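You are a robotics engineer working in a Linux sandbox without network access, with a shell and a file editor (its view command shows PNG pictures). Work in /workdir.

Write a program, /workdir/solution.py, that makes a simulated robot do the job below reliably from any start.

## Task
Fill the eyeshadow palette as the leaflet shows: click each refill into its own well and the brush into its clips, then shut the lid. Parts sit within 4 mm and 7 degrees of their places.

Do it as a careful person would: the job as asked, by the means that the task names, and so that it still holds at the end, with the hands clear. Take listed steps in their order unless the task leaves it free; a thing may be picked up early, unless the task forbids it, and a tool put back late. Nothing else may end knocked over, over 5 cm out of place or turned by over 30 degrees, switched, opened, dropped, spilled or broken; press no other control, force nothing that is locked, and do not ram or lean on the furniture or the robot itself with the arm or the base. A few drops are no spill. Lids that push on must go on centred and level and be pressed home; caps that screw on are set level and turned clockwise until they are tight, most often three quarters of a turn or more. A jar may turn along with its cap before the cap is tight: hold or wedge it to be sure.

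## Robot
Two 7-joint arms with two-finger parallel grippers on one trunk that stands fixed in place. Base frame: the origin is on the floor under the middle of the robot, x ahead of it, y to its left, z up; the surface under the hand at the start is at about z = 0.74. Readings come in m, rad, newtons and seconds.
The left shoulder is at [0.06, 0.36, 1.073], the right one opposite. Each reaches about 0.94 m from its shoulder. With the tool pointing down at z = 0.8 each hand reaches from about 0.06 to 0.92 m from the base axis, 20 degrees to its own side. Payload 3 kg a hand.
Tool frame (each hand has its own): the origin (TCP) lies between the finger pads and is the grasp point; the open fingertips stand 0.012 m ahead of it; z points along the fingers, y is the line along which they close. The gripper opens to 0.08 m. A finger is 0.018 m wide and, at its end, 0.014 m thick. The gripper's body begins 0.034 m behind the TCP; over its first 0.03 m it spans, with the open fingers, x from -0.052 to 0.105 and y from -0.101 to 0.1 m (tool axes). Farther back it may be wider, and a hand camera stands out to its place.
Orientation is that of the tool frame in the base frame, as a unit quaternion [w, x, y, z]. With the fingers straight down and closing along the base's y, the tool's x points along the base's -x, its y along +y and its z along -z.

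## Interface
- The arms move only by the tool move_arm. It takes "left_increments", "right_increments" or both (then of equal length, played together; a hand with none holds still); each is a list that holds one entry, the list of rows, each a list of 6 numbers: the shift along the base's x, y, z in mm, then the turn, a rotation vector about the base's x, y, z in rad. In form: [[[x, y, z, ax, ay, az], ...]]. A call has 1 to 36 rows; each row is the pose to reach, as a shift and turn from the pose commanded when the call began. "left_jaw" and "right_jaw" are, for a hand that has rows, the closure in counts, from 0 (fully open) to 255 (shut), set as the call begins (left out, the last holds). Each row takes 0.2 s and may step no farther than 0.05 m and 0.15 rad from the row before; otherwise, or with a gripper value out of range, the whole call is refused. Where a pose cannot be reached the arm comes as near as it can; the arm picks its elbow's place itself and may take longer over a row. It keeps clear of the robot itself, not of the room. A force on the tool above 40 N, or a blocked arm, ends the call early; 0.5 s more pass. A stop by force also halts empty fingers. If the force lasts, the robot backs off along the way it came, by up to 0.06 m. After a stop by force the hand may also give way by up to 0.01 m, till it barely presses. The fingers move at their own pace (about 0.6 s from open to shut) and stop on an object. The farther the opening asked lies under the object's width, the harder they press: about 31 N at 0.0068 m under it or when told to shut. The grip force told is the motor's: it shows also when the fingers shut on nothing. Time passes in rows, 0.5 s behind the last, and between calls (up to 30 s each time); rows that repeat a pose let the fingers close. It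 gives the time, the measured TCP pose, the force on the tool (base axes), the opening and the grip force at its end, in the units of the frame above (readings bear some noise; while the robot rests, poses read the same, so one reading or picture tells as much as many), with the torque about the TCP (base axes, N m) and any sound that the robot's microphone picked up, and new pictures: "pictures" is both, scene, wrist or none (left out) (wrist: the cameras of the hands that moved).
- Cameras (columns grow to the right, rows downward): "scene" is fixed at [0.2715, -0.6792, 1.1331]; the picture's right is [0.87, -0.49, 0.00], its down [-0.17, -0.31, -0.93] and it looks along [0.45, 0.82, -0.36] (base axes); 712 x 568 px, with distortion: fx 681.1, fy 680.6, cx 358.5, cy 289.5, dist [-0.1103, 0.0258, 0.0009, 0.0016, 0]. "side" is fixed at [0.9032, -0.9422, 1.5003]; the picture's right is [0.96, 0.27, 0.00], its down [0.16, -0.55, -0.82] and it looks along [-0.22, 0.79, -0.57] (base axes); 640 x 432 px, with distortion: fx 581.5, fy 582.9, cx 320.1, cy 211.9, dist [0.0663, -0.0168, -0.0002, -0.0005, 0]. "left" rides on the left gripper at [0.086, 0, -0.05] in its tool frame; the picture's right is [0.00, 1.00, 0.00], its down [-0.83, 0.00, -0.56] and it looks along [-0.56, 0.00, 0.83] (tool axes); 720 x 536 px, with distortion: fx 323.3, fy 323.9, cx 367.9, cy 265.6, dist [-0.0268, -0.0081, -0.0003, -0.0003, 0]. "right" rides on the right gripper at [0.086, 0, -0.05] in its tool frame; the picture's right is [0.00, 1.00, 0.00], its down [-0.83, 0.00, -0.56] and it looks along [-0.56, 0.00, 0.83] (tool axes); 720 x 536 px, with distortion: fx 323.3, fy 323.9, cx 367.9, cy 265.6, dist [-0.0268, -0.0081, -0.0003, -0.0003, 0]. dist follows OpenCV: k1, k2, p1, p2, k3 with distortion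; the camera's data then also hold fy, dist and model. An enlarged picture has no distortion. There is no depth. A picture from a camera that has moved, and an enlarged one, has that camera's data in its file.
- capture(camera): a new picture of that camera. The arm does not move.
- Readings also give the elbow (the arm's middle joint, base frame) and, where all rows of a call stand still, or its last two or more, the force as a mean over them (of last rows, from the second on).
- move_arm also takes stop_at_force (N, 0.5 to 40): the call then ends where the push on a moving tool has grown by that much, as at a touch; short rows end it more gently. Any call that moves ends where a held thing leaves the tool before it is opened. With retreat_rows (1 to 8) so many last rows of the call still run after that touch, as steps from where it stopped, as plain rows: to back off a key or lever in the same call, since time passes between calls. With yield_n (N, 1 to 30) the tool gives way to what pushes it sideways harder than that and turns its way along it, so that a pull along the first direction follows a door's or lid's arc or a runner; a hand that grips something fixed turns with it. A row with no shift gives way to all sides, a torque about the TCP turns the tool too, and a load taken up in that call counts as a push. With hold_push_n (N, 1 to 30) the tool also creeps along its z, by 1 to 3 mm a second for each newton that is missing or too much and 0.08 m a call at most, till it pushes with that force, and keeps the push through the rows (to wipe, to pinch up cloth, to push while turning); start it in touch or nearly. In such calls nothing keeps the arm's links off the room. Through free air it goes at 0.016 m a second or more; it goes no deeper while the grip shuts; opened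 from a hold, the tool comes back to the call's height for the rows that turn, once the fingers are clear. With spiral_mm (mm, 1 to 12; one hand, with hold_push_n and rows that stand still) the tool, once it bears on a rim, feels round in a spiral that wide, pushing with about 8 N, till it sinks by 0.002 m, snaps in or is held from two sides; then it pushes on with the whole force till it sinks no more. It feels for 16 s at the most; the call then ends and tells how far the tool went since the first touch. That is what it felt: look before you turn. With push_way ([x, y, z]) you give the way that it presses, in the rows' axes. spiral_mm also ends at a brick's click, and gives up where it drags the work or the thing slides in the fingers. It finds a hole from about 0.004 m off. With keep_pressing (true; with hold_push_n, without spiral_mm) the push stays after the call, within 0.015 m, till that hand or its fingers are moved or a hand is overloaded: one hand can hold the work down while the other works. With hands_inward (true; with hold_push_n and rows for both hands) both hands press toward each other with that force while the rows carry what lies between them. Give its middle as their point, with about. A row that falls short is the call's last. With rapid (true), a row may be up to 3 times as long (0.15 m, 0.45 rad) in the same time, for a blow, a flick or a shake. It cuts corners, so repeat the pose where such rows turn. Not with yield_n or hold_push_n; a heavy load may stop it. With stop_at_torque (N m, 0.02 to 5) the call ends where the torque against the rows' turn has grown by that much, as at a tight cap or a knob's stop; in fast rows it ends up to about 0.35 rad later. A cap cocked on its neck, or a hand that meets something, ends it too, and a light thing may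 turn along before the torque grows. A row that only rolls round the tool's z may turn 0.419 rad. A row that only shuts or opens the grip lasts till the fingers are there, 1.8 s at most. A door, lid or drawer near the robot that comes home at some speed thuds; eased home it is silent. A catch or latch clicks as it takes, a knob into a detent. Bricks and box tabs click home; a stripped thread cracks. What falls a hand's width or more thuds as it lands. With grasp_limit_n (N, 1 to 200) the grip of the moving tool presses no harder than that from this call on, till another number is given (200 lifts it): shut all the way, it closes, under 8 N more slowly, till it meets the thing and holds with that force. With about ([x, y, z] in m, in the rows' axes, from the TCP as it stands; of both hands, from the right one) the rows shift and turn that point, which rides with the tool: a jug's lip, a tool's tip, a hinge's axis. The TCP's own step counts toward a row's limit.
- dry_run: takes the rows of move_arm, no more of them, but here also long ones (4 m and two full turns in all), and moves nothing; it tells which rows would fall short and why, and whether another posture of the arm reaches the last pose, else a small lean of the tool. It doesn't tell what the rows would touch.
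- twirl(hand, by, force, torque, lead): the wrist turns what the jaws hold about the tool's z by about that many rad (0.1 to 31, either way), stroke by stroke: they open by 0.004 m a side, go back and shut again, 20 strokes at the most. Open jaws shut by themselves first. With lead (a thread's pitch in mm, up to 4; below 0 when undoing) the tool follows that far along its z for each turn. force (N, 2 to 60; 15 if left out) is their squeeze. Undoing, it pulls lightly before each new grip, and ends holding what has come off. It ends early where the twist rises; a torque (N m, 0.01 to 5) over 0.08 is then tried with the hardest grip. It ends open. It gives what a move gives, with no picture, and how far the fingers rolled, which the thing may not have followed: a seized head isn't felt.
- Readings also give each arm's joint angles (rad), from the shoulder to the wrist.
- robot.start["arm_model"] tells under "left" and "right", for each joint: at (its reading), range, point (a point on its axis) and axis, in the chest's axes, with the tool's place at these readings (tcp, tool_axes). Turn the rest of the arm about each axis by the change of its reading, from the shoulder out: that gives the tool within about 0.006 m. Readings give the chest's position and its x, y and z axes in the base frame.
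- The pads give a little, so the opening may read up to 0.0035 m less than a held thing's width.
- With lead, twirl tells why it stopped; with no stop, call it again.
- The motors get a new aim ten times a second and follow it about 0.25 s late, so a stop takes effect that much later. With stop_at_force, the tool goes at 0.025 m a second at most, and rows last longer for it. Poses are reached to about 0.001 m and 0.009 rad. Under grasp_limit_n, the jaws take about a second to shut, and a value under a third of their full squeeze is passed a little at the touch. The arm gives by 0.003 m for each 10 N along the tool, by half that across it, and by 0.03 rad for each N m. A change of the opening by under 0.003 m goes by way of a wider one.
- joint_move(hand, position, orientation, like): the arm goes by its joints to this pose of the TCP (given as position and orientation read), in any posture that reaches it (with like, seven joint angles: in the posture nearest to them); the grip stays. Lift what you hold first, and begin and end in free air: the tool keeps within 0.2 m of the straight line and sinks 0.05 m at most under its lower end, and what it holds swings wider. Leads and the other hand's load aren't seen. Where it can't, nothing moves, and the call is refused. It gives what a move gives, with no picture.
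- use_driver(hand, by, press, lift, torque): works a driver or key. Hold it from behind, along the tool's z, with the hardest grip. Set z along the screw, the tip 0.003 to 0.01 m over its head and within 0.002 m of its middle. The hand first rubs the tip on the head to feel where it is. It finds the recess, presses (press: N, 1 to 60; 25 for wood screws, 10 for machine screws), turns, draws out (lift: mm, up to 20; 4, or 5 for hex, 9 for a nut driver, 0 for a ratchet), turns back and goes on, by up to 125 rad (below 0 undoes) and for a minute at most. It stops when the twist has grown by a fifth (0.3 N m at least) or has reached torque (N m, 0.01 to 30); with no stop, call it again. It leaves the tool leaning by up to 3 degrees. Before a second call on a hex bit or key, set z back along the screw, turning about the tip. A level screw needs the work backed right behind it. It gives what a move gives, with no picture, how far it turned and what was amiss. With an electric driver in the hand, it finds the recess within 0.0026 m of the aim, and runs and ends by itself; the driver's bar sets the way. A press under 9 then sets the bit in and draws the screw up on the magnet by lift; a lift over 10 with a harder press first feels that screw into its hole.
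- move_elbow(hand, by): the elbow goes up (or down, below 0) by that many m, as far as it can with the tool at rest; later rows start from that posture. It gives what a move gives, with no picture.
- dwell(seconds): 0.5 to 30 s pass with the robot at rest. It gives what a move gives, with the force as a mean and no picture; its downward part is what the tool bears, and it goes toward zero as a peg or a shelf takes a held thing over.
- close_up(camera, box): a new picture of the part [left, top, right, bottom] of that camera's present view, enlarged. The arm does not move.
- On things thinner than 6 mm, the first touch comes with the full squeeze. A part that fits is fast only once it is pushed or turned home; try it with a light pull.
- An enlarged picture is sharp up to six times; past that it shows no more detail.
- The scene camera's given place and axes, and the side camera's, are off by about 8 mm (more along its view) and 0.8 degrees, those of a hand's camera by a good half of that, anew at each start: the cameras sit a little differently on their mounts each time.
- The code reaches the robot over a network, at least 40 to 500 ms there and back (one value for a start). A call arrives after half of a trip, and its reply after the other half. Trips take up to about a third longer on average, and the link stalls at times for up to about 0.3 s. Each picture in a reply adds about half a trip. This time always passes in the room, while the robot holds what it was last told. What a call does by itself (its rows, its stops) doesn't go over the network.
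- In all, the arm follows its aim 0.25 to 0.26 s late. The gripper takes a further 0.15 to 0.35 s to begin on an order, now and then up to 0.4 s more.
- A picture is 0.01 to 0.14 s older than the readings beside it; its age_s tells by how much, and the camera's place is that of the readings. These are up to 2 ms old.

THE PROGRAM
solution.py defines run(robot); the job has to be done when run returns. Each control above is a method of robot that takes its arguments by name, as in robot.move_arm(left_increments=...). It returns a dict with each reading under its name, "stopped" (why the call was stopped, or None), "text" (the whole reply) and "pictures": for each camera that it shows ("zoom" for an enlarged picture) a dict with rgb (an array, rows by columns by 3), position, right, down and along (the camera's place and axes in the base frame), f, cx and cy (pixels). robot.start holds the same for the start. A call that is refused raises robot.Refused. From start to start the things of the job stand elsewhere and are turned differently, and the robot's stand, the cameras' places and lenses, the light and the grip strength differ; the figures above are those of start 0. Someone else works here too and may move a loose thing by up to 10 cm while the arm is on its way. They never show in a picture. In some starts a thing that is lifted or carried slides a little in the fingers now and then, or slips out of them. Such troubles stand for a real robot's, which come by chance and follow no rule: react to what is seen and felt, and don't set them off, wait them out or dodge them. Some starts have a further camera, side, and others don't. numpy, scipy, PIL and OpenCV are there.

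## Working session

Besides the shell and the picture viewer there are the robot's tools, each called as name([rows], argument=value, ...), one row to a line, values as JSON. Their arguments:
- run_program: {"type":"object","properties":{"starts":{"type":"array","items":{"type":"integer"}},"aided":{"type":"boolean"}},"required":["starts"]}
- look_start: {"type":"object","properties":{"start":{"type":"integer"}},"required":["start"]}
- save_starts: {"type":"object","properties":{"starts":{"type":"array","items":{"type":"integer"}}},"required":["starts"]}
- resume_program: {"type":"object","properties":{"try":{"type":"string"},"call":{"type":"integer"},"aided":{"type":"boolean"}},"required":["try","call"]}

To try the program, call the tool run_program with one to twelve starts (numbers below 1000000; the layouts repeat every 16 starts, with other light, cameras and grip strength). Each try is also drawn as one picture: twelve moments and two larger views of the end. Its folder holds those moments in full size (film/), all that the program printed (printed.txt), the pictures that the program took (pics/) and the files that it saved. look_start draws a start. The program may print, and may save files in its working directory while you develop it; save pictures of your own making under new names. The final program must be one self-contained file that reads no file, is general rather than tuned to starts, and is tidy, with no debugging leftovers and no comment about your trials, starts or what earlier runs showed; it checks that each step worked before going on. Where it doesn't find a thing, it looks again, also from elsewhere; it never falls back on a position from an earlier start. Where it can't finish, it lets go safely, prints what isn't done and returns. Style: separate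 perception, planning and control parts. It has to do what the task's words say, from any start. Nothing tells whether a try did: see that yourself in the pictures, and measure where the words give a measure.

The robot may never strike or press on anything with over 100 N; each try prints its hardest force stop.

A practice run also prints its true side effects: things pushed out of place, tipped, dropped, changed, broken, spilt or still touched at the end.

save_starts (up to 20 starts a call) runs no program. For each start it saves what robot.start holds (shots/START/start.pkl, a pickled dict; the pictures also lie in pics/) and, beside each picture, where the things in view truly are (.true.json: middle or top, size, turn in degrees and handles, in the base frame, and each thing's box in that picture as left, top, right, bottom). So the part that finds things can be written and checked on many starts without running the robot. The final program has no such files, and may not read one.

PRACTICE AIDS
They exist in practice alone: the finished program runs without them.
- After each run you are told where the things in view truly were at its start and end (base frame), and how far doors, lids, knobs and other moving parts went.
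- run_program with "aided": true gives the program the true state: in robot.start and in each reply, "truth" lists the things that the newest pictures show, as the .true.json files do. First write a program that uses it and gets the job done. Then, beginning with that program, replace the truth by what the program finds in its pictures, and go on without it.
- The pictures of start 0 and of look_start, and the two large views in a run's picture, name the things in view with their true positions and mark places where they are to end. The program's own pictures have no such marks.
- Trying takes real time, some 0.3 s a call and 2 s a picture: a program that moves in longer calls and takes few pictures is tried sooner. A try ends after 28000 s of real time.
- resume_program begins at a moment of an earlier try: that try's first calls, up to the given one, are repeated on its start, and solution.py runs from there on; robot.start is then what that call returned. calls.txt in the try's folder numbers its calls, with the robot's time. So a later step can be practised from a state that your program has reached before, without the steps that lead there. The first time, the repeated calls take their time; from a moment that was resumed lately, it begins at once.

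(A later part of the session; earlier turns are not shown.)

```bash
cd /workdir && cat src/2_planning.py
```

```text
# ======================================================================================
# Planning.  A stance is x, y, z of the TCP, the tool's lean from upright (a level rotation
# vector) and its yaw, which counts whole turns as the wrist does.  A grip is the pose of
# a part in the tool's frame.
# ======================================================================================

HANDS = ("left", "right")
SHOULDERS = {"left": np.array([0.06, 0.36, 1.073]), "right": np.array([0.06, -0.36, 1.073])}
WRIST_MIDDLE, WRIST_PLAY = {"left": -np.pi / 4, "right": np.pi / 4}, 2.74
UPPER_ARM, FOREARM, LONGEST_STRETCH = 0.3266, 0.3928, 0.708
DOWNWARD = np.diag([-1.0, 1.0, -1.0, 1.0])
MARGINS = np.array([0.8] * 2 + [2] * 2 + [5] * len(HAND_BOXES) + [10]) * MM   # tips, shanks, hand, forearm
AMPLE = 12 * MM
BACK_OFF = 34 * MM

Option = namedtuple("Option", "cost hand grip stance opening")
Transfer = namedtuple("Transfer", "pick place")          # place is None where the part goes to its seat


class World:
    """What is known of the things on the table."""

    def __init__(self):
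        self.table = TABLE_HEIGHT
        self.case = self.leaflet = None
        self.lid_angle = LID_OPEN
        self.boards = []
        self.loose = {}
        self.seated = []

    def seat(self, name):
        return self.case @ seat_of(name)

    def tall_things(self):
        boxes = [] if self.leaflet is None else leaflet_boxes(self.leaflet)
        return boxes + ([] if self.case is None or self.lid_angle is None else [lid_box(self.case, self.lid_angle)])

    def things(self, without=None):
        parts = {**self.loose, **{name: self.seat(name) for name in self.seated}}
        return (self.tall_things() + self.boards + ([] if self.case is None else case_boxes(self.case))
                + [Box(pose, part_box(name).half) for name, pose in parts.items() if name != without])

    def obstacles(self, without=None):
        return self.things(without) + [box((200, 1500), (-900, 900), (-100, 0), shift(z=self.table))]


# ---- stances, reach and clearance ----------------------------------------------------

def tools_at(stances):
    stances = np.atleast_2d(stances)
    lean = Rotation.from_rotvec(np.c_[stances[:, 3:5], np.zeros(len(stances))])
    tools = np.tile(np.eye(4), (len(stances), 1, 1))
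    tools[:, :3, :3] = (lean * Rotation.from_rotvec(np.outer(stances[:, 5], UP))).as_matrix()
    tools[:, :3, 3] = stances[:, :3]
    return tools @ DOWNWARD


def bearing(hand, points):
    away = np.asarray(points)[..., :2] - SHOULDERS[hand][:2]
    return np.arctan2(away[..., 1], away[..., 0])


def stances_of(hand, tools):
    tools = np.reshape(tools, (-1, 4, 4))
    lean = unit(np.cross(UP, -tools[:, :3, 2])) * np.arccos(np.clip(-tools[:, 2, 2:3], -1, 1))
    ahead = Rotation.from_rotvec(-lean).apply(-tools[:, :3, 0])
    middle = bearing(hand, tools[:, :3, 3]) + WRIST_MIDDLE[hand]
    return np.c_[tools[:, :3, 3], lean[:, :2], middle + wrapped(np.arctan2(ahead[:, 1], ahead[:, 0]) - middle)]


def backed(stances, distance=BACK_OFF):
    """The stances drawn back, half along the fingers and half upward."""
    away = unit(UP - tools_at(stances)[:, :3, 2]) * distance
    return np.reshape(np.atleast_2d(stances) + np.c_[away, 0 * away], np.shape(stances))


def arm_at(hand, tools):
    """How much the arm has to spare (m) at these poses of the tool, and the poses of its forearm."""
    fingers = tools[:, :3, 2]
    flange = tools[:, :3, 3] - 0.207 * fingers - SHOULDERS[hand]
    outward = unit(flange - fingers * (flange * fingers).sum(1, keepdims=True))
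    wrist = flange - 0.088 * outward
    roll = np.arctan2(-(outward * tools[:, :3, 1]).sum(1), -(outward * tools[:, :3, 0]).sum(1))
    stretch = length(wrist)
    spare = np.minimum(LONGEST_STRETCH - stretch, 0.1 * (WRIST_PLAY - np.abs(wrapped(roll - WRIST_MIDDLE[hand]))))
    across = unit(np.cross(UP, wrist))
    at_wrist = np.arccos(np.clip((stretch ** 2 + FOREARM ** 2 - UPPER_ARM ** 2) / (2 * stretch * FOREARM), -1, 1))
    to_elbow = Rotation.from_rotvec(across * at_wrist[:, None]).apply(-unit(wrist))
    forearms = np.tile(np.eye(4), (len(tools), 1, 1))
    forearms[:, :3] = np.stack([to_elbow, across, np.cross(to_elbow, across),
                                SHOULDERS[hand] + wrist + 0.15 * to_elbow], 2)
    return spare, forearms


def gaps(poses, halves, obstacles):
    """For boxes at poses[i, j] with halves[j], the gap to the nearest obstacle, up to twice AMPLE."""
    result = np.full(poses.shape[:2], 2 * AMPLE)
    extents = (np.abs(poses[..., :3, :3]) @ halves[..., None])[..., 0] + 2 * AMPLE
    for pose, half in obstacles:
        near = (np.abs(poses[..., :3, 3] - pose[:3, 3]) < extents + np.abs(pose[:3, :3]) @ half).all(-1)
        if near.any():
            found = separation(poses[near], halves[near.nonzero()[1]], pose[None].repeat(near.sum(), 0), half[None])
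            result[near] = np.minimum(result[near], found)
    return result


def slack(hand, stances, opening, obstacles, held=None):
    """How much room (m) is left beyond the margins at each stance, and how much reach."""
    tools = tools_at(stances)
    spare, forearms = arm_at(hand, tools)
    boxes = finger_boxes(opening) + HAND_BOXES
    poses, halves = [tools @ b.pose for b in boxes] + [forearms], [b.half for b in boxes] + [(0.2, 0.1, 0.055)]
    margins = MARGINS
    if held is not None:
        poses, halves, margins = poses + [tools @ held.pose], halves + [held.half], np.r_[margins, 2 * MM]
    room = np.full(len(tools), -1.0)
    if (spare >= 0).any():
        room[spare >= 0] = (gaps(np.stack(poses, 1)[spare >= 0], np.array(halves), obstacles) - margins).min(1)
    return room, spare


def strain(room, spare):
    """The cost of being close to an obstacle or to the end of the arm's reach."""
    cost = 0.25 * np.clip(1 - room / 0.003, 0, 1) + 0.3 * np.clip(1 - spare / 0.025, 0, 1)
    return np.where((room >= 0) & (spare >= 0), cost, np.inf)


def approach_strain(hand, stances, opening, obstacles):
    """strain at the stances, or infinity where the hand can't come to them from BACK_OFF."""
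    cost = strain(*slack(hand, stances, opening, obstacles))
    for distance in (BACK_OFF, BACK_OFF / 2):
        free = np.isfinite(cost)
        if free.any():
            cost[free] += 0.3 * strain(*slack(hand, backed(stances[free], distance), opening, obstacles))
    return cost


# ---- paths ---------------------------------------------------------------------------

def effort(a, b):
    return length(b[..., :3] - a[..., :3]) + 0.1 * length(b[..., 3:] - a[..., 3:])


def densified(stances, step=0.008):
    pieces = [np.linspace(a, b, int(effort(a, b) / step) + 2) for a, b in zip(stances, stances[1:])]
    return np.concatenate(pieces)


def detours(hand, start, goal):
    """Lists of stances that may lead from one stance to another."""
    def raised(stance, height, pull=0.0):
        inward = unit((SHOULDERS[hand] - stance[:3]) * [1, 1, 0]) * pull
        return np.r_[stance[:2] + inward[:2], max(stance[2], height), stance[3:]]

    yield [start, goal]
    low = max(start[2], goal[2])
    for height in {low, low + 0.015, max(low, 0.85), max(low, 0.9), max(low, 0.96), max(low, 1.08)}:
        for pull_start, pull_goal in itertools.product((0, 0.06, 0.14), repeat=2):
            yield [start, raised(start, height, pull_start), raised(goal, height, pull_goal), goal]
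    for way, distance, turned in itertools.product(np.arange(8) * np.pi / 4, (0.08, 0.16, 0.25), (0, 1)):
        via = np.r_[goal[:2] + distance * np.array([np.cos(way), np.sin(way)]), low + 0.004,
                    start[3:] + turned * (goal - start)[3:]]
        if via[0] > 0.38:
            yield [start, raised(start, low), via, goal]
            yield [start, raised(start, low), via, np.r_[via[:3], goal[3:]], goal]


def plan_path(hand, start, goal, opening, obstacles, held=None):
    """A free path as a list of stances; a part is carried as low as it can be.  None if there is none."""
    def cost(path):
        path = np.array(path)
        return effort(path[:-1], path[1:]).sum() + 0.01 * len(path) + (held is not None) * 4 * path[:, 2].max()

    ends = np.array([start, goal])
    room_at_ends, spare_at_ends = slack(hand, ends, opening, obstacles, held)
    for path in sorted(detours(hand, start, goal), key=cost):
        stances = densified(path)
        room, spare = slack(hand, stances, opening, obstacles, held)
        from_ends = effort(stances[:, None], ends)
        if ((room >= np.minimum(0.6 * AMPLE, (room_at_ends - MM + 0.12 * from_ends).min(1))).all()
                and (spare >= np.minimum(0, (spare_at_ends - MM + 0.05 * from_ends).min(1))).all()):
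            return [b for a, b in zip(path, path[1:]) if effort(a, b) > 1e-6]
    return None


# ---- looking -------------------------------------------------------------------------

EYE = np.array([0.086, 0, -0.05])


def viewing_stance(hand, point, distance, swing, pitch, roll=0.0, aside=0.0):
    """The stance from which the hand's camera has a point in view, ahead of the fingers."""
    axes = turn(z=bearing(hand, point) + swing) @ turn(y=pitch) @ turn(x=roll) @ DOWNWARD
    sight = unit(np.array([-0.56, aside, 0.83])) * distance
    return stances_of(hand, shift(*point) @ axes @ shift(*-(EYE + sight)))[0]


def eyes_at(stances):
    return (tools_at(stances) @ np.r_[EYE, 1])[:, :3]


def plan_calibration(world, hand):
    """Stances that show the case from sides as different as the arm allows."""
    chosen = []
    for swing, pitch, roll, aside in ((0, -0.4, 0, 0), (1.1, 0.1, 0.3, 0.35), (0.5, 0.45, 0, 0),
                                      (-0.5, 0.4, -0.25, 0.3), (-1.1, 0, -0.3, -0.35), (-0.2, -0.15, 0.35, -0.4)):
        stances = np.array([viewing_stance(hand, origin(world.case), distance, swing * share, pitch * share - outward,
                                           roll * share, aside)
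                            for share in (1, 0.6) for outward in (0, 0.2, 0.4) for distance in (0.2, 0.24, 0.29, 0.34)])
        room, spare = slack(hand, stances, 0.08, grown(world.obstacles(), 0.02))
        chosen += list(stances[(room >= 0) & (spare >= 0) & (stances[:, 2] > world.table + 0.09)][:1])
    return chosen


def plan_look(world, point, stances_now, busy, other_eye=None):
    """The hand and stance for a close, slanting look at a point; from another side than other_eye, if given."""
    best = (np.inf, None, None)
    settings = np.array(list(itertools.product((0.17, 0.22, 0.3), np.arange(-3, 3.1, 0.5), (0.15, -0.1, -0.35))))
    for hand in stances_now:
        stances = np.array([viewing_stance(hand, point, *setting) for setting in settings])
        room, spare = slack(hand, stances, 0.08, grown(world.obstacles(), 0.015))
        eyes = eyes_at(stances)
        cost = (strain(room, spare) + 3 * settings[:, 0] + np.abs(settings[:, 2] + 0.1) + 0.4 * (hand != busy)
                + 0.6 * effort(stances, stances_now[hand]))
        around = point + CORNERS * [0.02, 0.02, 0]
        cost += [2 * blocked(eye, around, world.tall_things()).mean() for eye in eyes]
        if other_eye is not None:
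            cost += 4 * np.clip(0.7 - angle_between(eyes - point, other_eye - point), 0, 1)
        if cost.min() < best[0]:
            best = cost.min(), hand, stances[cost.argmin()]
    return best[1:]


# ---- picking and placing -------------------------------------------------------------

def grips_for(name):
    """The grips to try on a part, each with a cost: upright, deep and central ones are best."""
    brush = name == BRUSH
    depths = (4, 3, 2) if brush else (9, 7, 5.5, 4.2)
    grips = []
    for pitch, depth, offset in itertools.product(np.arange(-32, 41, 8) * DEG, depths, (0, -11, 11, -23, 23) if brush else (0,)):
        tip = (0 if brush else REFILL_HALF[2]) - (depth - 7.5 * abs(np.sin(pitch))) * MM
        tool = shift(offset * MM, 0, tip) @ turn(y=pitch) @ DOWNWARD @ shift(z=-FINGERTIP)
        grips.append((inverse(tool), 1.2 * abs(pitch) + 0.02 * abs(offset) + 1.6 / depth))
    return grips


def likenesses(name):
    """The turns that leave a part as it is, each with a cost."""
    if name == BRUSH:
        return [(turn(z=flip) @ turn(x=roll * DEG), 0.02 * abs(roll)) for flip in (0, np.pi) for roll in (0, -8, 8, -16, 16)]
    return [(turn(z=k * np.pi / 2), 0) for k in range(4)]


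def options(world, name, hand, poses, grips, openings, near=None):
    """For each grip, the cheapest way for the hand to have the part at one of the poses, as an Option.
    The poses, the grips and the openings come in pairs with their costs; a yaw like near's is preferred."""
    ends = [(pose @ like, cost + extra) for pose, cost in poses for like, extra in likenesses(name)]
    tools = np.array([pose for pose, _ in ends]) @ np.array([inverse(grip) for grip, _ in grips])[:, None]
    stances = stances_of(hand, tools)
    base = np.add.outer([cost for _, cost in grips], [cost for _, cost in ends])
    turning = 0 if near is None else np.abs(stances[:, 5] - near[5])
    base = base + (0.5 * length(stances[:, 3:5]) + 0.02 * turning).reshape(base.shape)
    costs = np.array([base + extra + approach_strain(hand, stances, opening, world.obstacles(name)).reshape(base.shape)
                      for opening, extra in openings])
    found = []
    for index, (grip, _) in enumerate(grips):
        wide, end = np.unravel_index(costs[:, index].argmin(), costs[:, index].shape)
        found.append(Option(costs[wide, index, end], hand, grip, stances[index * len(ends) + end], openings[wide][0]))
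    return found


def width_of(name):
    return 2 * part_box(name).half[1]


def pick_options(world, name, hand, pose, grips, near=None):
    """Ways to take a part up with grips that all meet it equally askew."""
    askew = np.abs(grips[0][0][1, 0])
    square = np.sqrt(1 - askew ** 2)
    width = (width_of(name) + 18 * MM * askew) / square if name == BRUSH else width_of(name) * (square + askew)
    return options(world, name, hand, [(pose, 0)], grips, [(width + 10 * MM, 0), (width + 5 * MM, 0.2)], near)


def seat_options(world, name, hand, grips, drops=(0, 1, 2, 3.5), near=None):
    """Ways to let a part go over its seat: as low as the fingers can come beside its neighbours."""
    lowest = 4.5 * MM if name == BRUSH else WELL_DEPTH + 0.3 * MM
    poses = [(shift(z=lowest + drop * MM) @ world.seat(name), 0.1 * drop) for drop in drops]
    return options(world, name, hand, poses, [(grip, 0) for grip in grips], [(width_of(name) + 5 * MM, 0)], near)


def free_spots(world, name, near):
    """Poses on the bare table, nearest first, where a part can be laid down and taken up again."""
    half = part_box(name).half
    places = [(x, y) for x in np.arange(0.42, 0.76, 0.03) for y in np.arange(-0.3, 0.42, 0.03)]
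    poses = np.array([shift(x, y, world.table + half[2]) for x, y in places])
    room = gaps(poses[:, None], np.array([[half[0] + 0.022] * 2 + [0.05]]), world.things(name))[:, 0]
    return sorted(poses[room > 0], key=lambda pose: length(origin(pose) - near))


def rest_option(world, name, hand, grip, near, then=None):
    """A way to lay a gripped part down on the table; where a hand can take it up with a grip, if
    `then` names such pairs."""
    yaws = np.arange(0, 180 if name == BRUSH else 90, 15) * DEG
    for spot in free_spots(world, name, near)[::2]:
        poses = [spot @ turn(z=yaw) for yaw in yaws]
        for pose in poses if then else [None]:
            laid = [(shift(z=0.5 * MM) @ each, 0) for each in (poses if pose is None else [pose])]
            place = options(world, name, hand, laid, [(grip, 0)], [(width_of(name) + 8 * MM, 0)])[0]
            if place.cost < 0.45 and (not then or any(
                    pick_options(world, name, taker, pose, [(next_grip, 0)])[0].cost < 0.45 for taker, next_grip in then)):
                return place
    return None


def plan_transfer(world, name, busy, shunned=()):
    """The next pick and place of a loose part: to its seat if one grip serves both ends well,
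    otherwise to a spot from which one does.  None if no hand can take it up."""
    grips = grips_for(name)
    picks, places = [], []
    for hand in HANDS:
        places += seat_options(world, name, hand, [grip for grip, _ in grips])
        near = min(places[-len(grips):], key=lambda place: place.cost).stance
        picks += pick_options(world, name, hand, world.loose[name], grips, near)
    pick_costs = np.array([pick.cost + 0.1 * (pick.hand != busy)
                           + 0.6 * sum(hand == pick.hand and effort(stance, pick.stance) < 0.02 for hand, stance in shunned)
                           for pick in picks])
    place_costs = np.array([place.cost for place in places])
    final_costs = place_costs + [cost for _, cost in grips] * len(HANDS)
    if not np.isfinite(pick_costs.min() + final_costs.min()):
        return None
    direct = pick_costs + place_costs
    if direct.min() > pick_costs.min() + final_costs.min() + 0.3:
        then = [(places[i].hand, places[i].grip) for i in final_costs.argsort()[:6] if final_costs[i] < final_costs.min() + 0.25]
        for index in pick_costs.argsort()[:3]:
            pick = picks[index]
            between = (origin(world.loose[name]) + origin(world.case)) / 2
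            place = np.isfinite(pick.cost) and rest_option(world, name, pick.hand, pick.grip, between, then)
            if place:
                return Transfer(pick, place)
    return Transfer(picks[direct.argmin()], None) if np.isfinite(direct.min()) else None


def plan_press(world, name, pose, stances_now, busy):
    """The way to set the shut fingertips on the middle of a part's top."""
    top = part_box(name).half[2]
    grips = [(inverse(shift(-7.5 * MM * np.sign(pitch) * -np.cos(pitch), 0, top + MM + 9 * MM * abs(np.sin(pitch)))
                      @ turn(y=pitch) @ DOWNWARD @ shift(z=-FINGERTIP)), abs(pitch))
             for pitch in np.arange(-32, 41, 8) * DEG]
    found = [option for hand in HANDS for option in options(world, name, hand, [(pose, 0)], grips, [(0, 0)], stances_now[hand])]
    return min(found, key=lambda option: option.cost + 0.3 * (option.hand != busy))


# ---- the lid -------------------------------------------------------------------------

LID_ANGLES = np.r_[np.arange(LID_OPEN / DEG + 7, 4, -3), 3, 0] * DEG


def lid_sweep(world, hand, axes, aside):
    """The stances at which shut fingertips, held with these axes, just touch the outside of the lid
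    at each of LID_ANGLES.  They start deep behind its edge and slide toward it, so as not to jam."""
    lids = np.array([lid_frame(world.case, angle) for angle in LID_ANGLES])
    overhang = np.clip(-lids[:, :3, 2] @ -axes[:3, 2], 0, 1)
    tips = np.c_[14 * MM * np.sqrt(1 - overhang ** 2) - LID_LENGTH, 0 * overhang + aside, 0 * overhang + LID_THICKNESS]
    tools = np.tile(axes @ shift(z=-FINGERTIP), (len(lids), 1, 1))
    tools[:, :3, 3] += (lids[:, :3, :3] @ tips[..., None])[..., 0] + lids[:, :3, 3]
    lid_boxes = [lid_box(world.case, angle) for angle in LID_ANGLES]
    poses, halves = np.array([b.pose for b in lid_boxes]), np.array([b.half for b in lid_boxes])
    for step in 0.02 * 0.5 ** np.arange(9):
        gap = np.min([separation(tools @ b.pose, np.tile(b.half, (len(lids), 1)), poses, halves) for b in finger_boxes(0)], 0)
        tools[:, :3, 3] -= np.sign(gap)[:, None] * step * lids[:, :3, 2]
    body = np.min([separation(tools @ b.pose, np.tile(b.half, (len(lids), 1)), poses, halves) for b in HAND_BOXES], 0)
    return stances_of(hand, tools), body.min() - 5 * MM


def plan_lid(world, busy):
    """Ways to push the lid shut, as a hand and its stances at LID_ANGLES; best first."""
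    obstacles = [b for b in world.obstacles() if not np.allclose(b.pose, lid_box(world.case, world.lid_angle).pose)]
    plans = []
    for hand, quarter, lean, aside in itertools.product(HANDS, range(4), np.arange(0, 31, 10) * DEG, (0, -0.03, 0.03)):
        way = bearing(hand, origin(world.case))
        axes = turn(lean * np.sin(way), -lean * np.cos(way)) @ turn(z=yaw_of(world.case) + quarter * np.pi / 2) @ DOWNWARD
        stances, room_at_lid = lid_sweep(world, hand, axes, aside)
        room, spare = slack(hand, np.vstack([stances, backed(stances[0])]), 0.0, obstacles)
        cost = strain(min(room.min(), room_at_lid), spare.min()) + lean + 5 * abs(aside) + 0.1 * (quarter % 2) + 0.1 * (hand != busy)
        if np.isfinite(cost) and np.ptp(stances[:, 5]) < 1:
            plans.append((cost, hand, stances))
    return [plan[1:] for plan in sorted(plans, key=lambda plan: plan[0])]
```

```bash
cd /workdir && cat src/3_control.py src/4_job.py
```

```text
# ======================================================================================
# Control.  Stances become rows of move_arm, and what comes back is checked.
# ======================================================================================

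WIDEST = 0.08
FAST, CARRYING, SLOW, CREEPING, PRESSING = 40 * MM, 22 * MM, 6 * MM, 2 * MM, 0.5 * MM    # per row


class Setback(Exception):
    """A step did not go as planned."""


class Link:
    """The robot, with its latest readings and the sounds that it has heard."""

    def __init__(self, robot):
        self.robot, self.readings, self.sounds = robot, robot.start, []

    def call(self, control, **arguments):
        try:
            reply = getattr(self.robot, control)(**arguments)
        except self.robot.Refused as refusal:
            raise Setback(f"the robot refused {control}: {refusal}") from None
        if "left_position" in reply:
            self.readings = reply
        self.sounds += [line for line in reply["text"].splitlines() if line.startswith("heard")]
        return reply

    def heard(self, *words):
        return any(word in sound for sound in self.sounds for word in words)


class Arm:
    """One arm with its gripper and camera."""

    def __init__(self, link, hand):
        self.link, self.hand, self.camera = link, hand, Camera()
        self.whole_view = self.camera_in_tool = None

    @property
    def tool(self):
        w, x, y, z = self.link.readings[self.hand + "_orientation"]
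        return frame(self.link.readings[self.hand + "_position"], Rotation.from_quat([x, y, z, w]).as_matrix())

    @property
    def stance(self):
        return stances_of(self.hand, self.tool)[0]

    @property
    def opening(self):
        return self.link.readings[self.hand + "_grip_width"]

    def holds(self, name):
        squeezing = self.link.readings[self.hand + "_gripper_force"] > 5
        return squeezing and self.opening > 0.7 * width_of(name)

    def play(self, tools, opening=None, stop_at_force=None):
        """One call through these poses of the tool; tells why it was stopped, if it was."""
        now = self.tool
        rows = [[*(tool[:3, 3] - now[:3, 3]) / MM, *rotation_vector(tool[:3, :3] @ now[:3, :3].T)] for tool in tools]
        arguments = {self.hand + "_increments": [np.array(rows).tolist()]}
        if opening is not None:
            arguments[self.hand + "_jaw"] = round(255 * float(np.clip(1 - opening / WIDEST, 0, 1)))
        if stop_at_force is not None:
            arguments["stop_at_force"] = stop_at_force
        return self.link.call("move_arm", **arguments)["stopped"]

    def move(self, goal, pace, opening=None, stop_at_force=None):
        """Straight to a stance, easing in and out."""
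        start = self.stance
        rows = 1.5 * max(length(goal[:3] - start[:3]) / pace, length(goal[3:] - start[3:]) / min(0.11, 8 * pace))
        pieces = int(rows / 30) + 1
        times = np.linspace(0, 1, int(rows / pieces) + 3)[1:]
        for piece in range(pieces):
            shares = (piece + 3 * times ** 2 - 2 * times ** 3) / pieces
            stopped = self.play(tools_at(start + np.outer(shares, goal - start)), opening, stop_at_force)
            if stopped:
                raise Setback(f"the {self.hand} arm was stopped: {stopped}")
        if effort(self.stance, goal) > 8 * MM:
            raise Setback(f"the {self.hand} arm fell short")

    def set_fingers(self, opening):
        self.play([self.tool] * 2, opening)

    def press(self, direction, travel, force):
        """Creeps along a direction until it meets this force; tells whether it did."""
        steps = np.arange(1, min(int(travel / PRESSING), 36) + 1) * PRESSING
        return bool(self.play([shift(*direction * step) @ self.tool for step in steps], stop_at_force=force))

    def view_of(self, picture, allowance):
        boxes = grown(finger_boxes(self.opening) + HAND_BOXES[:1], allowance)
        return View(picture, self.camera, placed(self.tool, boxes))

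    def look(self):
        self.whole_view = self.view_of(self.link.call("capture", camera=self.hand)["pictures"][self.hand], 5 * MM)
        self.camera_in_tool = inverse(self.tool) @ self.whole_view.told
        return self.whole_view

    def look_at(self, point, radius):
        """An enlarged picture of what lies within a radius of a point."""
        if self.whole_view is None:
            self.look()
        seen = apply(inverse(self.tool @ self.camera_in_tool @ self.camera.mount), point)
        size = np.array(self.whole_view.raw.shape[1::-1])
        half = size / 2 * np.clip(2 * radius * self.whole_view.lens[0, 0] / max(seen[2], 0.02) / size[1], 1 / 6, 0.95)
        middle = np.clip(self.whole_view.pixels(seen), half, size - half)
        part = [int(value) for value in (*(middle - half), *(middle + half))]
        return self.view_of(self.link.call("close_up", camera=self.hand, box=part)["pictures"]["zoom"], MM)


# ======================================================================================
# The job.
# ======================================================================================

PARKED = {"left": np.array([0.36, 0.42, 1.05, 0, 0, 0]), "right": np.array([0.36, -0.42, 1.05, 0, 0, 0])}
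SURVEYS = [{"left": [(0.55, 0.27, 1.12, 0, 0.2, 0), (0.66, 0.33, 1.08, 0, -0.05, 0)],
            "right": [(0.55, -0.17, 1.12, 0, 0.2, 0), (0.66, -0.22, 1.08, 0, -0.05, 0)]},
           {"left": [(0.66, 0.42, 1.06, 0.15, 0.1, -0.8), (0.62, 0.1, 1.06, 0, 0.35, -0.3)],
            "right": [(0.66, -0.35, 1.06, -0.15, 0.1, 0.8), (0.68, -0.05, 1.06, 0, 0.1, 0.2)]}]
ATTEMPTS = 14


class Job:
    def __init__(self, robot):
        self.link = Link(robot)
        self.arms = {hand: Arm(self.link, hand) for hand in HANDS}
        self.world = World()
        self.busy = None            # the hand that works; the other one is parked
        self.held = None            # the name of the part in the busy hand, and its grip
        self.unsure = set()         # parts that may not lie where the world has them

    @property
    def arm(self):
        return self.arms[self.busy]

    def stances(self):
        return {hand: arm.stance for hand, arm in self.arms.items()}

    # ---- getting about ---------------------------------------------------------------

    def use(self, hand):
        """Makes a hand the busy one, after parking the other."""
        other = HANDS[1 - HANDS.index(hand)]
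        if effort(self.arms[other].stance, PARKED[other]) > 0.02:
            self.busy = other
            self.travel(PARKED[other], WIDEST)
        self.busy = hand

    def travel(self, goal, opening=None):
        """Takes the busy hand to a stance by a free path, and its fingers to an opening."""
        name, grip = self.held or (None, None)
        held = Box(grip, part_box(name).half) if name else None
        obstacles = self.world.obstacles(name)
        if opening is not None and slack(self.busy, self.arm.stance, opening, obstacles)[0][0] < 0:
            self.arm.move(backed(self.arm.stance, 0.02), SLOW)
        path = plan_path(self.busy, self.arm.stance, goal, max(self.arm.opening, opening or 0), obstacles, held)
        if path is None:
            raise Setback(f"no free path for the {self.busy} hand")
        for stance in path:
            self.arm.move(stance, CARRYING if name else FAST, opening)
            if name and not self.arm.holds(name):
                raise Setback(f"the {name} slipped out of the fingers")
        if opening is not None and abs(self.arm.opening - opening) > 2 * MM:
            self.arm.set_fingers(opening)

    def descend(self, stance):
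        """The last stretch to a stance, feeling for anything in the way."""
        self.arm.move(backed(stance, BACK_OFF / 2), SLOW)
        self.arm.move(stance, CREEPING * 1.5, stop_at_force=7)

    def back_off(self):
        self.arm.move(backed(self.arm.stance), SLOW)

    # ---- finding things --------------------------------------------------------------

    def survey(self, round_):
        """Whole views of the table from both hands; from other places in every other round."""
        views = []
        for hand in sorted(HANDS, key=lambda hand: hand != self.busy):
            self.use(hand)
            for stance in SURVEYS[round_ % len(SURVEYS)][hand]:
                self.travel(np.array(stance), WIDEST)
                views.append(self.arm.look())
        return views

    def find_case(self, views):
        world = self.world
        for spot in spot_case(Overview(views, world.table, grown(world.tall_things(), 0.012))):
            self.use("left" if spot[1, 3] > 0 else "right")
            self.travel(viewing_stance(self.busy, origin(spot), 0.34, 0, -0.1), WIDEST)
            case, agreeing = orient_case(self.arm.look_at(origin(spot), 0.11), spot, world.seated)
            if agreeing > 0.65:
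                return case
        return None

    def calibrate_cameras(self):
        cases = []
        for hand in sorted(HANDS, key=lambda hand: hand != self.busy):
            self.use(hand)
            views = []
            for stance in plan_calibration(self.world, hand):
                self.travel(stance, WIDEST)
                views.append(self.arm.look_at(origin(self.world.case), 0.1))
            case, agreeing = calibrate(views, self.world.case) if len(views) > 2 else (None, 0)
            if agreeing <= 0.6:
                raise Setback(f"the {hand} camera could not be calibrated on the case")
            cases.append(case)
        self.world.case = frame((origin(cases[0]) + origin(cases[1])) / 2, cases[1][:3, :3])
        self.world.table = self.world.case[2, 3] - CASE_HEIGHT

    def overview_of(self, views):
        leaflet = [] if self.world.leaflet is None else leaflet_boxes(self.world.leaflet)
        return Overview(views, self.world.table, grown(leaflet, 6 * MM))

    def explore(self, round_):
        """Finds the leaflet, the case, the boards and the parts."""
        world = self.world
        views = self.survey(round_)
        world.case = None
        world.leaflet = find_leaflet(Overview(views, world.table))
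        world.case = self.find_case(views)
        if world.case is None:
            raise Setback("the case was not found")
        self.calibrate_cameras()
        world.leaflet = find_leaflet(Overview(views, world.table))
        overview = self.overview_of(views)
        world.boards = find_boards(overview)
        spots = {name: self.spots_of(overview, name) for name in PARTS}
        for name in sorted(PARTS, key=lambda name: spots[name][0][1, 3] if spots[name] else 0, reverse=self.busy == "left"):
            self.examine(name, spots[name])

    @staticmethod
    def spots_of(overview, name):
        return spot_brush(overview) if name == BRUSH else spot_refill(overview, name)

    def close_view(self, point, radius, other_eye=None):
        hand, stance = plan_look(self.world, point, self.stances(), self.busy, other_eye)
        if hand is None:
            raise Setback("no hand can get a look")
        self.use(hand)
        self.travel(stance, WIDEST)
        return self.arm.look_at(point, radius)

    def examine(self, name, spots):
        """Looks closely at the spots in turn until the part's pose is found; tells whether it was."""
        self.world.loose.pop(name, None)
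        for spot in spots:
            view = self.close_view(origin(spot), 0.075 if name == BRUSH else 0.045)
            if name == BRUSH:
                guess = brush_guess(view, spot)
                views = [view, self.close_view(origin(guess), 0.065, origin(view.pose))]
                pose = fit_brush(views, guess, [5, 5, 7, 0.01, 8, 4], [8, 5, 3, 1.5, 1])
            else:
                pose = fit_refill(view, name, level(*origin(spot), 0))
            if pose is not None and 2 * MM < pose[2, 3] - self.world.table < 45 * MM:
                self.world.loose[name] = pose
                self.unsure.discard(name)
                return True
        return False

    def locate(self, name, round_):
        """Makes sure where a part lies: where it was last, or else anywhere on the table."""
        if name in self.world.loose and (name not in self.unsure or self.examine(name, [self.world.loose[name]])):
            return
        if not self.examine(name, self.spots_of(self.overview_of(self.survey(round_)), name)):
            raise Setback(f"the {name} was not found")

    def measure(self, name, near, radius=0.04):
        """The pose of a part close to the fingers, and the view that shows it."""
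        view = self.arm.look_at(origin(near), max(radius, 0.055) if name == BRUSH else radius)
        if name == BRUSH:
            return fit_brush([view], brush_guess(view, near), [4, 3, 1, 0.01, 2, 3], [4, 2.5, 1.5, 1]), view
        return fit_refill(view, name, near), view

    # ---- moving a part ---------------------------------------------------------------

    def pick(self, name, option):
        """Takes a part up, after one more look at it from just above."""
        self.use(option.hand)
        self.travel(backed(option.stance), option.opening)
        self.unsure.add(name)
        pose, _ = self.measure(name, self.world.loose[name])
        if pose is None:
            del self.world.loose[name]
            raise Setback(f"the {name} is no longer where it was")
        self.world.loose[name] = pose
        final = pick_options(self.world, name, option.hand, pose, [(option.grip, 0)], option.stance)[0]
        if not np.isfinite(final.cost) or effort(final.stance, option.stance) > 0.02:
            raise Setback(f"the {name} lies otherwise than expected")
        if abs(final.opening - option.opening) > 2 * MM:
            self.arm.set_fingers(final.opening)
        self.descend(final.stance)
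        self.held = name, option.grip
        self.arm.set_fingers(0)
        self.back_off()
        if not self.arm.holds(name):
            raise Setback(f"the fingers missed the {name}")

    def let_go(self, opening):
        name, grip = self.held
        self.world.loose[name] = self.arm.tool @ grip
        self.arm.set_fingers(max(opening, self.arm.opening + 5 * MM))
        self.held = None
        self.back_off()

    def lay_down(self, option):
        self.travel(backed(option.stance))
        self.descend(option.stance)
        self.let_go(option.opening)

    def aim_at_seat(self, name, near):
        """Measures the held part and the case in one picture; gives the way to let go, from there."""
        world = self.world
        pose, view = self.measure(name, self.arm.tool @ self.held[1], 0.055)
        if pose is None:
            raise Setback(f"the {name} is not seen between the fingers")
        self.held = name, inverse(self.arm.tool) @ pose
        case, agreeing = fit_case([view], world.case, world.seated, [Box(pose, part_box(name).half + MM)])
        if agreeing < 0.5:
            self.unsure.add("case")
            raise Setback("the case is no longer where it was")
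        world.case = case
        option = seat_options(world, name, self.busy, [self.held[1]], np.arange(0, 5, 0.5), near)[0]
        if not np.isfinite(option.cost) or effort(option.stance, near) > 0.06:
            raise Setback(f"the {name} sits too badly in the fingers")
        return option

    def set_in(self, name):
        """Carries the held part to its seat, lines it up by sight and lets it go."""
        option = seat_options(self.world, name, self.busy, [self.held[1]], near=self.arm.stance)[0]
        self.travel(option.stance + np.r_[0, 0, 0.02, 0, 0, 0])
        option = self.aim_at_seat(name, option.stance)
        self.arm.move(option.stance + np.r_[0, 0, 0.008, 0, 0, 0], SLOW)
        for _ in range(4):
            self.arm.move(option.stance, CREEPING)
            option = self.aim_at_seat(name, option.stance)
            miss = inverse(tools_at(option.stance)[0] @ option.grip) @ self.arm.tool @ option.grip
            if length(miss[:2, 3] * [0.3 if name == BRUSH else 1, 1]) < 0.5 * MM and abs(yaw_of(miss)) < DEG and miss[2, 3] < 0.8 * MM:
                break
        self.link.sounds.clear()
        self.let_go(option.opening)

    def offset_from_seat(self, name, pose):
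        """How far a part lies beside and above its seat, and how far it is turned from it."""
        miss = inverse(self.world.seat(name)) @ pose
        turned = np.arccos(min(1, abs(miss[0, 0]))) if name == BRUSH else max(abs(wrapped(yaw_of(miss), np.pi / 2)), angle_between(miss[:3, 2], UP))
        return length(miss[:2, 3]), miss[2, 3], turned

    def lies_in_seat(self, name):
        beside, above, turned = self.offset_from_seat(name, self.world.loose[name])
        return beside < 3 * MM and above < 7 * MM and turned < 12 * DEG

    def click_home(self, name):
        """Presses a part that lies in its seat until it snaps, and sees that it is down."""
        option = plan_press(self.world, name, self.world.loose[name], self.stances(), self.busy)
        if not np.isfinite(option.cost):
            raise Setback(f"no hand can press the {name}")
        self.use(option.hand)
        self.travel(backed(option.stance, 0.015), 0)
        self.unsure.add(name)
        self.arm.move(option.stance + np.r_[0, 0, MM, 0, 0, 0], SLOW)
        for force in (4, 8):
            self.arm.press(-UP, 0.014, force)
            if self.link.heard("snap", "click"):
                break
        self.back_off()
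        if not self.link.heard("snap", "click"):
            raise Setback(f"the {name} did not snap in")
        del self.world.loose[name]
        self.world.seated.append(name)

    def fill(self, name, attempt, shunned):
        """One try at getting a part from where it lies into its seat."""
        self.locate(name, attempt)
        if not self.lies_in_seat(name):
            transfer = plan_transfer(self.world, name, self.busy, shunned)
            if transfer is None:
                raise Setback(f"no hand can take up the {name}")
            shunned.append((transfer.pick.hand, transfer.pick.stance))
            self.pick(name, transfer.pick)
            if transfer.place is not None:
                self.lay_down(transfer.place)
                return
            self.set_in(name)
            pose, _ = self.measure(name, self.world.seat(name))
            if pose is None:
                raise Setback(f"the {name} is not seen in its seat")
            self.world.loose[name] = pose
        if self.lies_in_seat(name):
            self.click_home(name)

    # ---- the lid ---------------------------------------------------------------------

    def shut_lid(self, attempt):
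        plans = plan_lid(self.world, self.busy)
        if not plans:
            raise Setback("no hand can get behind the lid")
        hand, stances = plans[attempt // 2 % len(plans)]
        self.use(hand)
        self.travel(backed(stances[0]), 0)
        self.descend(stances[0])
        self.link.sounds.clear()
        for stretch in np.array_split(stances[1:-1], 3):
            if self.arm.play(tools_at(stretch), stop_at_force=12):
                raise Setback("the lid does not give way")
        for force in (5, 10):
            self.arm.press(-UP, 0.014, force)
            if self.link.heard("snap", "click"):
                break
        down = self.arm.stance[2] < stances[-1][2] + 2 * MM
        self.back_off()
        if not (down and self.link.heard("snap", "click")):
            raise Setback("the lid did not click shut")
        self.world.lid_angle = 0.0

    # ---- the whole -------------------------------------------------------------------

    def recover(self):
        """After a setback: the hand comes clear, and what it still holds is laid down."""
        if self.held and self.arm.holds(self.held[0]):
            self.back_off()
            option = rest_option(self.world, self.held[0], self.busy, self.held[1], origin(self.arm.tool))
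            if option is not None:
                self.lay_down(option)
        elif self.held:
            self.world.loose.pop(self.held[0], None)
            self.held = None
        if self.busy and self.arm.stance[2] < self.world.table + 0.05:
            self.back_off()

    def persist(self, step, done):
        """Repeats a step, with the number of the attempt, until it is done."""
        troubled = False
        for attempt in range(ATTEMPTS):
            try:
                if troubled:
                    self.recover()
                troubled = False
                step(attempt)
            except Setback as setback:
                print(f"setback: {setback}")
                troubled = True
            if done():
                return True
        return False

    def do(self):
        """Does the steps in their order; gives those that are not done."""
        world = self.world
        steps = [("finding the things", self.explore, lambda: bool(world.loose))]
        steps += [(name, lambda attempt, name=name, shunned=[]: self.fill(name, attempt, shunned),
                   lambda name=name: name in world.seated) for name in PARTS]
        steps += [("shutting the lid", self.shut_lid, lambda: world.lid_angle == 0)]
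        for index, (title, step, done) in enumerate(steps):
            if not self.persist(step, done):
                return [title for title, _, _ in steps[index:]]
            print(f"done: {title}")
        return []

    def finish(self):
        self.recover()
        self.travel(PARKED[self.busy], WIDEST)


def run(robot):
    job = Job(robot)
    left_over = job.do()
    job.finish()
    print("not done: " + ", ".join(left_over) if left_over else "the palette is filled and shut")
```

```bash
cd /workdir && cat dev/data.py dev/dbg.py; cat mk.sh
```

```text
import pickle,glob,numpy as np,sys,os
sys.path.insert(0,'/workdir')
np.set_printoptions(precision=3,suppress=True,linewidth=170)
DIRS={int(d.split('start')[1]):d for d in glob.glob('/workdir/runs/00[89]_start*')}
def load(f): return pickle.load(open(f,'rb'))
def files(s,pat): return sorted(glob.glob(f'{DIRS[s]}/v*{pat}*.pkl'))
def truth(s): return load(DIRS[s]+'/truth.pkl')
import build as S, cv2
def tool_of(d):
    r=d['reading'];h=d['hand'];q=r[h+'_orientation']
    return S.frame(r[h+'_position'],S.Rotation.from_quat([*q[1:],q[0]]).as_matrix()),r[h+'_grip_width']
def view(f,cams):
    d=load(f) if isinstance(f,str) else f; T,w=tool_of(d)
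    v=S.View(d['pic'],cams[d['hand']],S.placed(T,S.grown(S.finger_boxes(w)+S.HAND_BOXES[:1],.004))); v.d=d; return v
def tcase(t): c=t['palette case']; return S.level(*c['centre'][:2],.754,np.radians(c['yaw']+90))
def diff(A,B): return np.r_[(A[:3,3]-B[:3,3])*1000,np.degrees(S.wrapped(S.yaw_of(A)-S.yaw_of(B)))]
def cams_for(s):
    f=f'/tmp/cams{s}.pkl'
    cams={h:S.Camera() for h in('left','right')}
    if os.path.exists(f):
        m,case=load(f)
        for h in cams: cams[h].mount,cams[h].white=m[h]
        return cams,case
    vs=[view(g,cams) for g in files(s,'cal')]; case={}
    for h in cams:
        case[h],ag=S.calibrate([v for v in vs if v.d['hand']==h],tcase(truth(s)))
        if ag<.95: print('calib',s,h,ag)
    pickle.dump(({h:(c.mount,c.white) for h,c in cams.items()},case),open(f,'wb')); return cams,case
def draw(v,pts_list,crop=None,scale=1,gain=1.6):
    im=np.clip(v.d['pic']['rgb'][...,::-1]*gain,0,255).astype(np.uint8)
    if v.d['pic'].get('dist') is not None: im=cv2.undistort(im,v.lens,np.array(v.d['pic']['dist']))
    o=np.zeros(2)
    if crop is not None:
        c=v.project(crop[0]); r=int(crop[1]*v.pixels_per_metre(crop[0])); o=np.round(c)-r
        im=cv2.getRectSubPix(im,(2*r+1,2*r+1),tuple(np.round(c))); scale=crop[2]/(2*r+1)
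    im=cv2.resize(im,None,fx=scale,fy=scale,interpolation=cv2.INTER_CUBIC)
    for pts,col in pts_list:
        for q in ((v.project(pts) if pts.shape[-1]==3 else pts)-o+.5)*scale-.5: cv2.circle(im,tuple(int(a*16) for a in q),20,col,-1,cv2.LINE_AA,4)
    return im
def tile(ims,cols,out='/tmp/m.png'):
    h=max(i.shape[0] for i in ims);w=max(i.shape[1] for i in ims); M=np.zeros(((len(ims)+cols-1)//cols*h,cols*w,3),np.uint8)
    for k,i in enumerate(ims): M[k//cols*h:k//cols*h+i.shape[0],k%cols*w:k%cols*w+i.shape[1]]=i
    cv2.imwrite(out,M)
NAMES={n:('eyeshadow brush' if n=='brush' else n) for n in S.PARTS}
def world_for(s):
    "world from perception of the recorded views (brush from truth)"
    f=f'/tmp/world{s}.pkl'; w=S.World(); t=truth(s)
    L,B=load(f'/tmp/static{s}.pkl'); w.leaflet=L; w.boards=[S.Box(*b) for b in B]; w.case=tcase(t)
    if os.path.exists(f): w.loose=load(f); return w
    cams,case=cams_for(s)
    for n in S.WELLS:
        v=view(files(s,'zoom_'+n)[0],cams); c=np.array(v.d['truth'][n]['centre']); p=S.fit_refill(v,n,S.shift(*c)); p[:3,3]=c; w.loose[n]=p
    b=t['eyeshadow brush']; lo,hi=b['foot_top_z']; w.loose['brush']=S.level(*b['centre'],np.radians(b['yaw']))@S.shift(z=.0005 if hi<.753 else 0)
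    if s in(28,29):
        for sl in(-4.5,4.5,-5.5,5.5):
            p=w.loose['brush']@S.turn(y=np.radians(sl)); ends=S.apply(p,[[-.056,0,0],[.056,0,0]]); top=ends[ends[:,2].argmax()]
            if min(S.length(S.origin(x.pose)-top) for x in w.boards)<min(S.length(S.origin(x.pose)-S.origin(p)) for x in w.boards): w.loose['brush']=p; break
    pickle.dump(w.loose,open(f,'wb')); return w
def topdown(w,centre,half=.2,px=390,extra=(),label=''):
    im=np.full((px,px,3),255,np.uint8); k=px/2/half
    P=lambda p:np.c_[px/2-(p[:,1]-centre[1])*k,px/2-(p[:,0]-centre[0])*k].astype(np.int32)
    col={'purple':(160,50,110),'pink':(160,110,240),'cream':(150,200,200),'teal':(140,140,0),'brown':(30,50,100),'orange':(0,120,240),'brush':(0,0,0)}
    def bx(b,c,th=1): cv2.drawContours(im,[cv2.convexHull(P(S.apply(b.pose,S.CORNERS*b.half)))],0,c,th)
    for b in w.things(): bx(b,(90,90,90))
    for n,p in w.loose.items(): bx(S.Box(p,S.part_box(n).half),col[n],-1)
    for b in extra: bx(b,(0,0,255))
    cv2.putText(im,label,(3,14),0,.45,(0,0,200),1); return im
def dview(f):
    "view dumped by dbg.py -> (view, world, dict)"
    d=load(f); d['pic']['rgb']=cv2.imdecode(d['pic']['png'],1); cams={}
    for h,(m,w) in d['cams'].items(): cams[h]=S.Camera(); cams[h].mount=m; cams[h].white=w
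    T,wd=tool_of(d); v=S.View(d['pic'],cams[d['hand']],S.placed(T,S.grown(S.finger_boxes(wd)+S.HAND_BOXES[:1],.005 if d['pic'].get('dist') is not None else .001))); v.d=d; v.tool=T
    w=S.World(); w.__dict__.update(d['world']); w.boards=[S.Box(*b) for b in w.boards]
    return v,w,d
def show(run,ns,cols=3,scale=.7,gain=1.4):
    ims=[]
    for n in ns:
        v,w,d=dview(f'/workdir/runs/{run}/v{n:03d}.pkl'); im=draw(v,[],None,scale,gain); cv2.putText(im,str(n),(3,16),0,.55,(0,255,255),1); ims.append(im)
    tile(ims,cols)
if __name__=='__main__': show(sys.argv[1],list(map(int,sys.argv[2:])),3 if len(sys.argv)<9 else 4,.7 if len(sys.argv)<9 else .55)


# ---- development hooks
import pickle, traceback
np.set_printoptions(precision=2, suppress=True, linewidth=170)
DBG = dict(n=0, job=None, truth={})
def _wrap(cls, name, after=None, before=None):
    orig = getattr(cls, name)
    def f(self, *a, **k):
        if before: before(self, *a, **k)
        r = orig(self, *a, **k)
        if after: after(self, r, *a, **k)
        return r
    setattr(cls, name, f)
def _call(link, reply, control, **k):
    DBG['n'] += 1
    for t in reply.get('truth') or []: DBG['truth'][t['name'].replace(' eyeshadow refill', '').replace('eyeshadow ', '')] = t
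    extra = [l for l in reply['text'].split('\n') if l.startswith('heard') or 'short' in l or 'note' in l]
    if reply.get('stopped') or extra: print('   call', DBG['n'], control, str(reply.get('stopped'))[:90], [e[:100] for e in extra])
    for cam, pic in (reply.get('pictures') or {}).items():
        j = DBG['job']; w = j.world
        info = {k2: v for k2, v in pic.items() if k2 != 'rgb'}; info['png'] = cv2.imencode('.png', pic['rgb'])[1]
        pickle.dump(dict(pic=info, hand=k['camera'], reading={a: b for a, b in link.readings.items() if a not in ('pictures', 'arm_model')}, truth=dict(DBG['truth']),
                         cams={h: (a.camera.mount, a.camera.white) for h, a in j.arms.items()}, held=j.held,
                         world=dict(table=w.table, case=w.case, leaflet=w.leaflet, boards=[tuple(b) for b in w.boards], loose=dict(w.loose), seated=list(w.seated))),
                    open(f"v{DBG['n']:03d}.pkl", 'wb'))
_wrap(Link, 'call', _call)
def _init(self, r, *a): DBG['job'] = self
_wrap(Job, '__init__', _init)
def _p(T): return 'None' if T is None else f"{(origin(T)*1000).round(1)} tilt {np.degrees(angle_between(T[:3,2],UP)):.1f} yaw {np.degrees(yaw_of(T)):.0f}"
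_wrap(Job, 'examine', lambda s, r, n, spots: print(' examine', DBG['n'], n, len(spots), _p(s.world.loose.get(n)), DBG['truth'].get(n, {}).get('centre', '')))
_wrap(Job, 'calibrate_cameras', lambda s, r: print(' calib', _p(s.world.case), [(a.camera.mount[:3, 3] * 1000).round(1) for a in s.arms.values()]))
def _g(grip): g = inverse(grip); return f"grip{(grip[:3,3]*1000).round(1)} p{np.degrees(np.arcsin(-g[0,2] if abs(g[0,0])>abs(g[1,0]) else -g[1,2])):.1f}"
_wrap(Job, 'pick', lambda s, r, n, o: print('  held w', s.arm.opening, _p(s.world.loose[n])), lambda s, n, o: print(' pick', DBG['n'], n, o.hand, _g(o.grip), o.stance, round(o.cost, 2)))
def _aim(s, o, n, near):
    miss = inverse(tools_at(o.stance)[0] @ o.grip) @ s.arm.tool @ o.grip
    print('  aim', DBG['n'], _g(o.grip), 'miss', (miss[:3, 3] * 1000).round(2), np.degrees(rotation_vector(miss[:3, :3])).round(1), 'drop', round(((tools_at(o.stance)[0] @ o.grip)[2, 3] - s.world.seat(n)[2, 3]) * 1000, 1))
_wrap(Job, 'aim_at_seat', _aim)
_wrap(Job, 'click_home', None, lambda s, n: print('  before press', (np.array(s.offset_from_seat(n, s.world.loose[n])) * [1000, 1000, 57.3]).round(2)))
_wrap(Arm, 'press', lambda s, r, *a: print('  press', r, s.stance[2].round(4), s.link.readings[s.hand + '_force']))
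_wrap(Job, 'lay_down', None, lambda s, o: print(' lay', DBG['n'], o.stance))
cat src/[0-9]_*.py > build.py
[ "$1" = s ] && cp build.py solution.py
[ "$1" = d ] && cat build.py dev/dbg.py > solution.py
true
```

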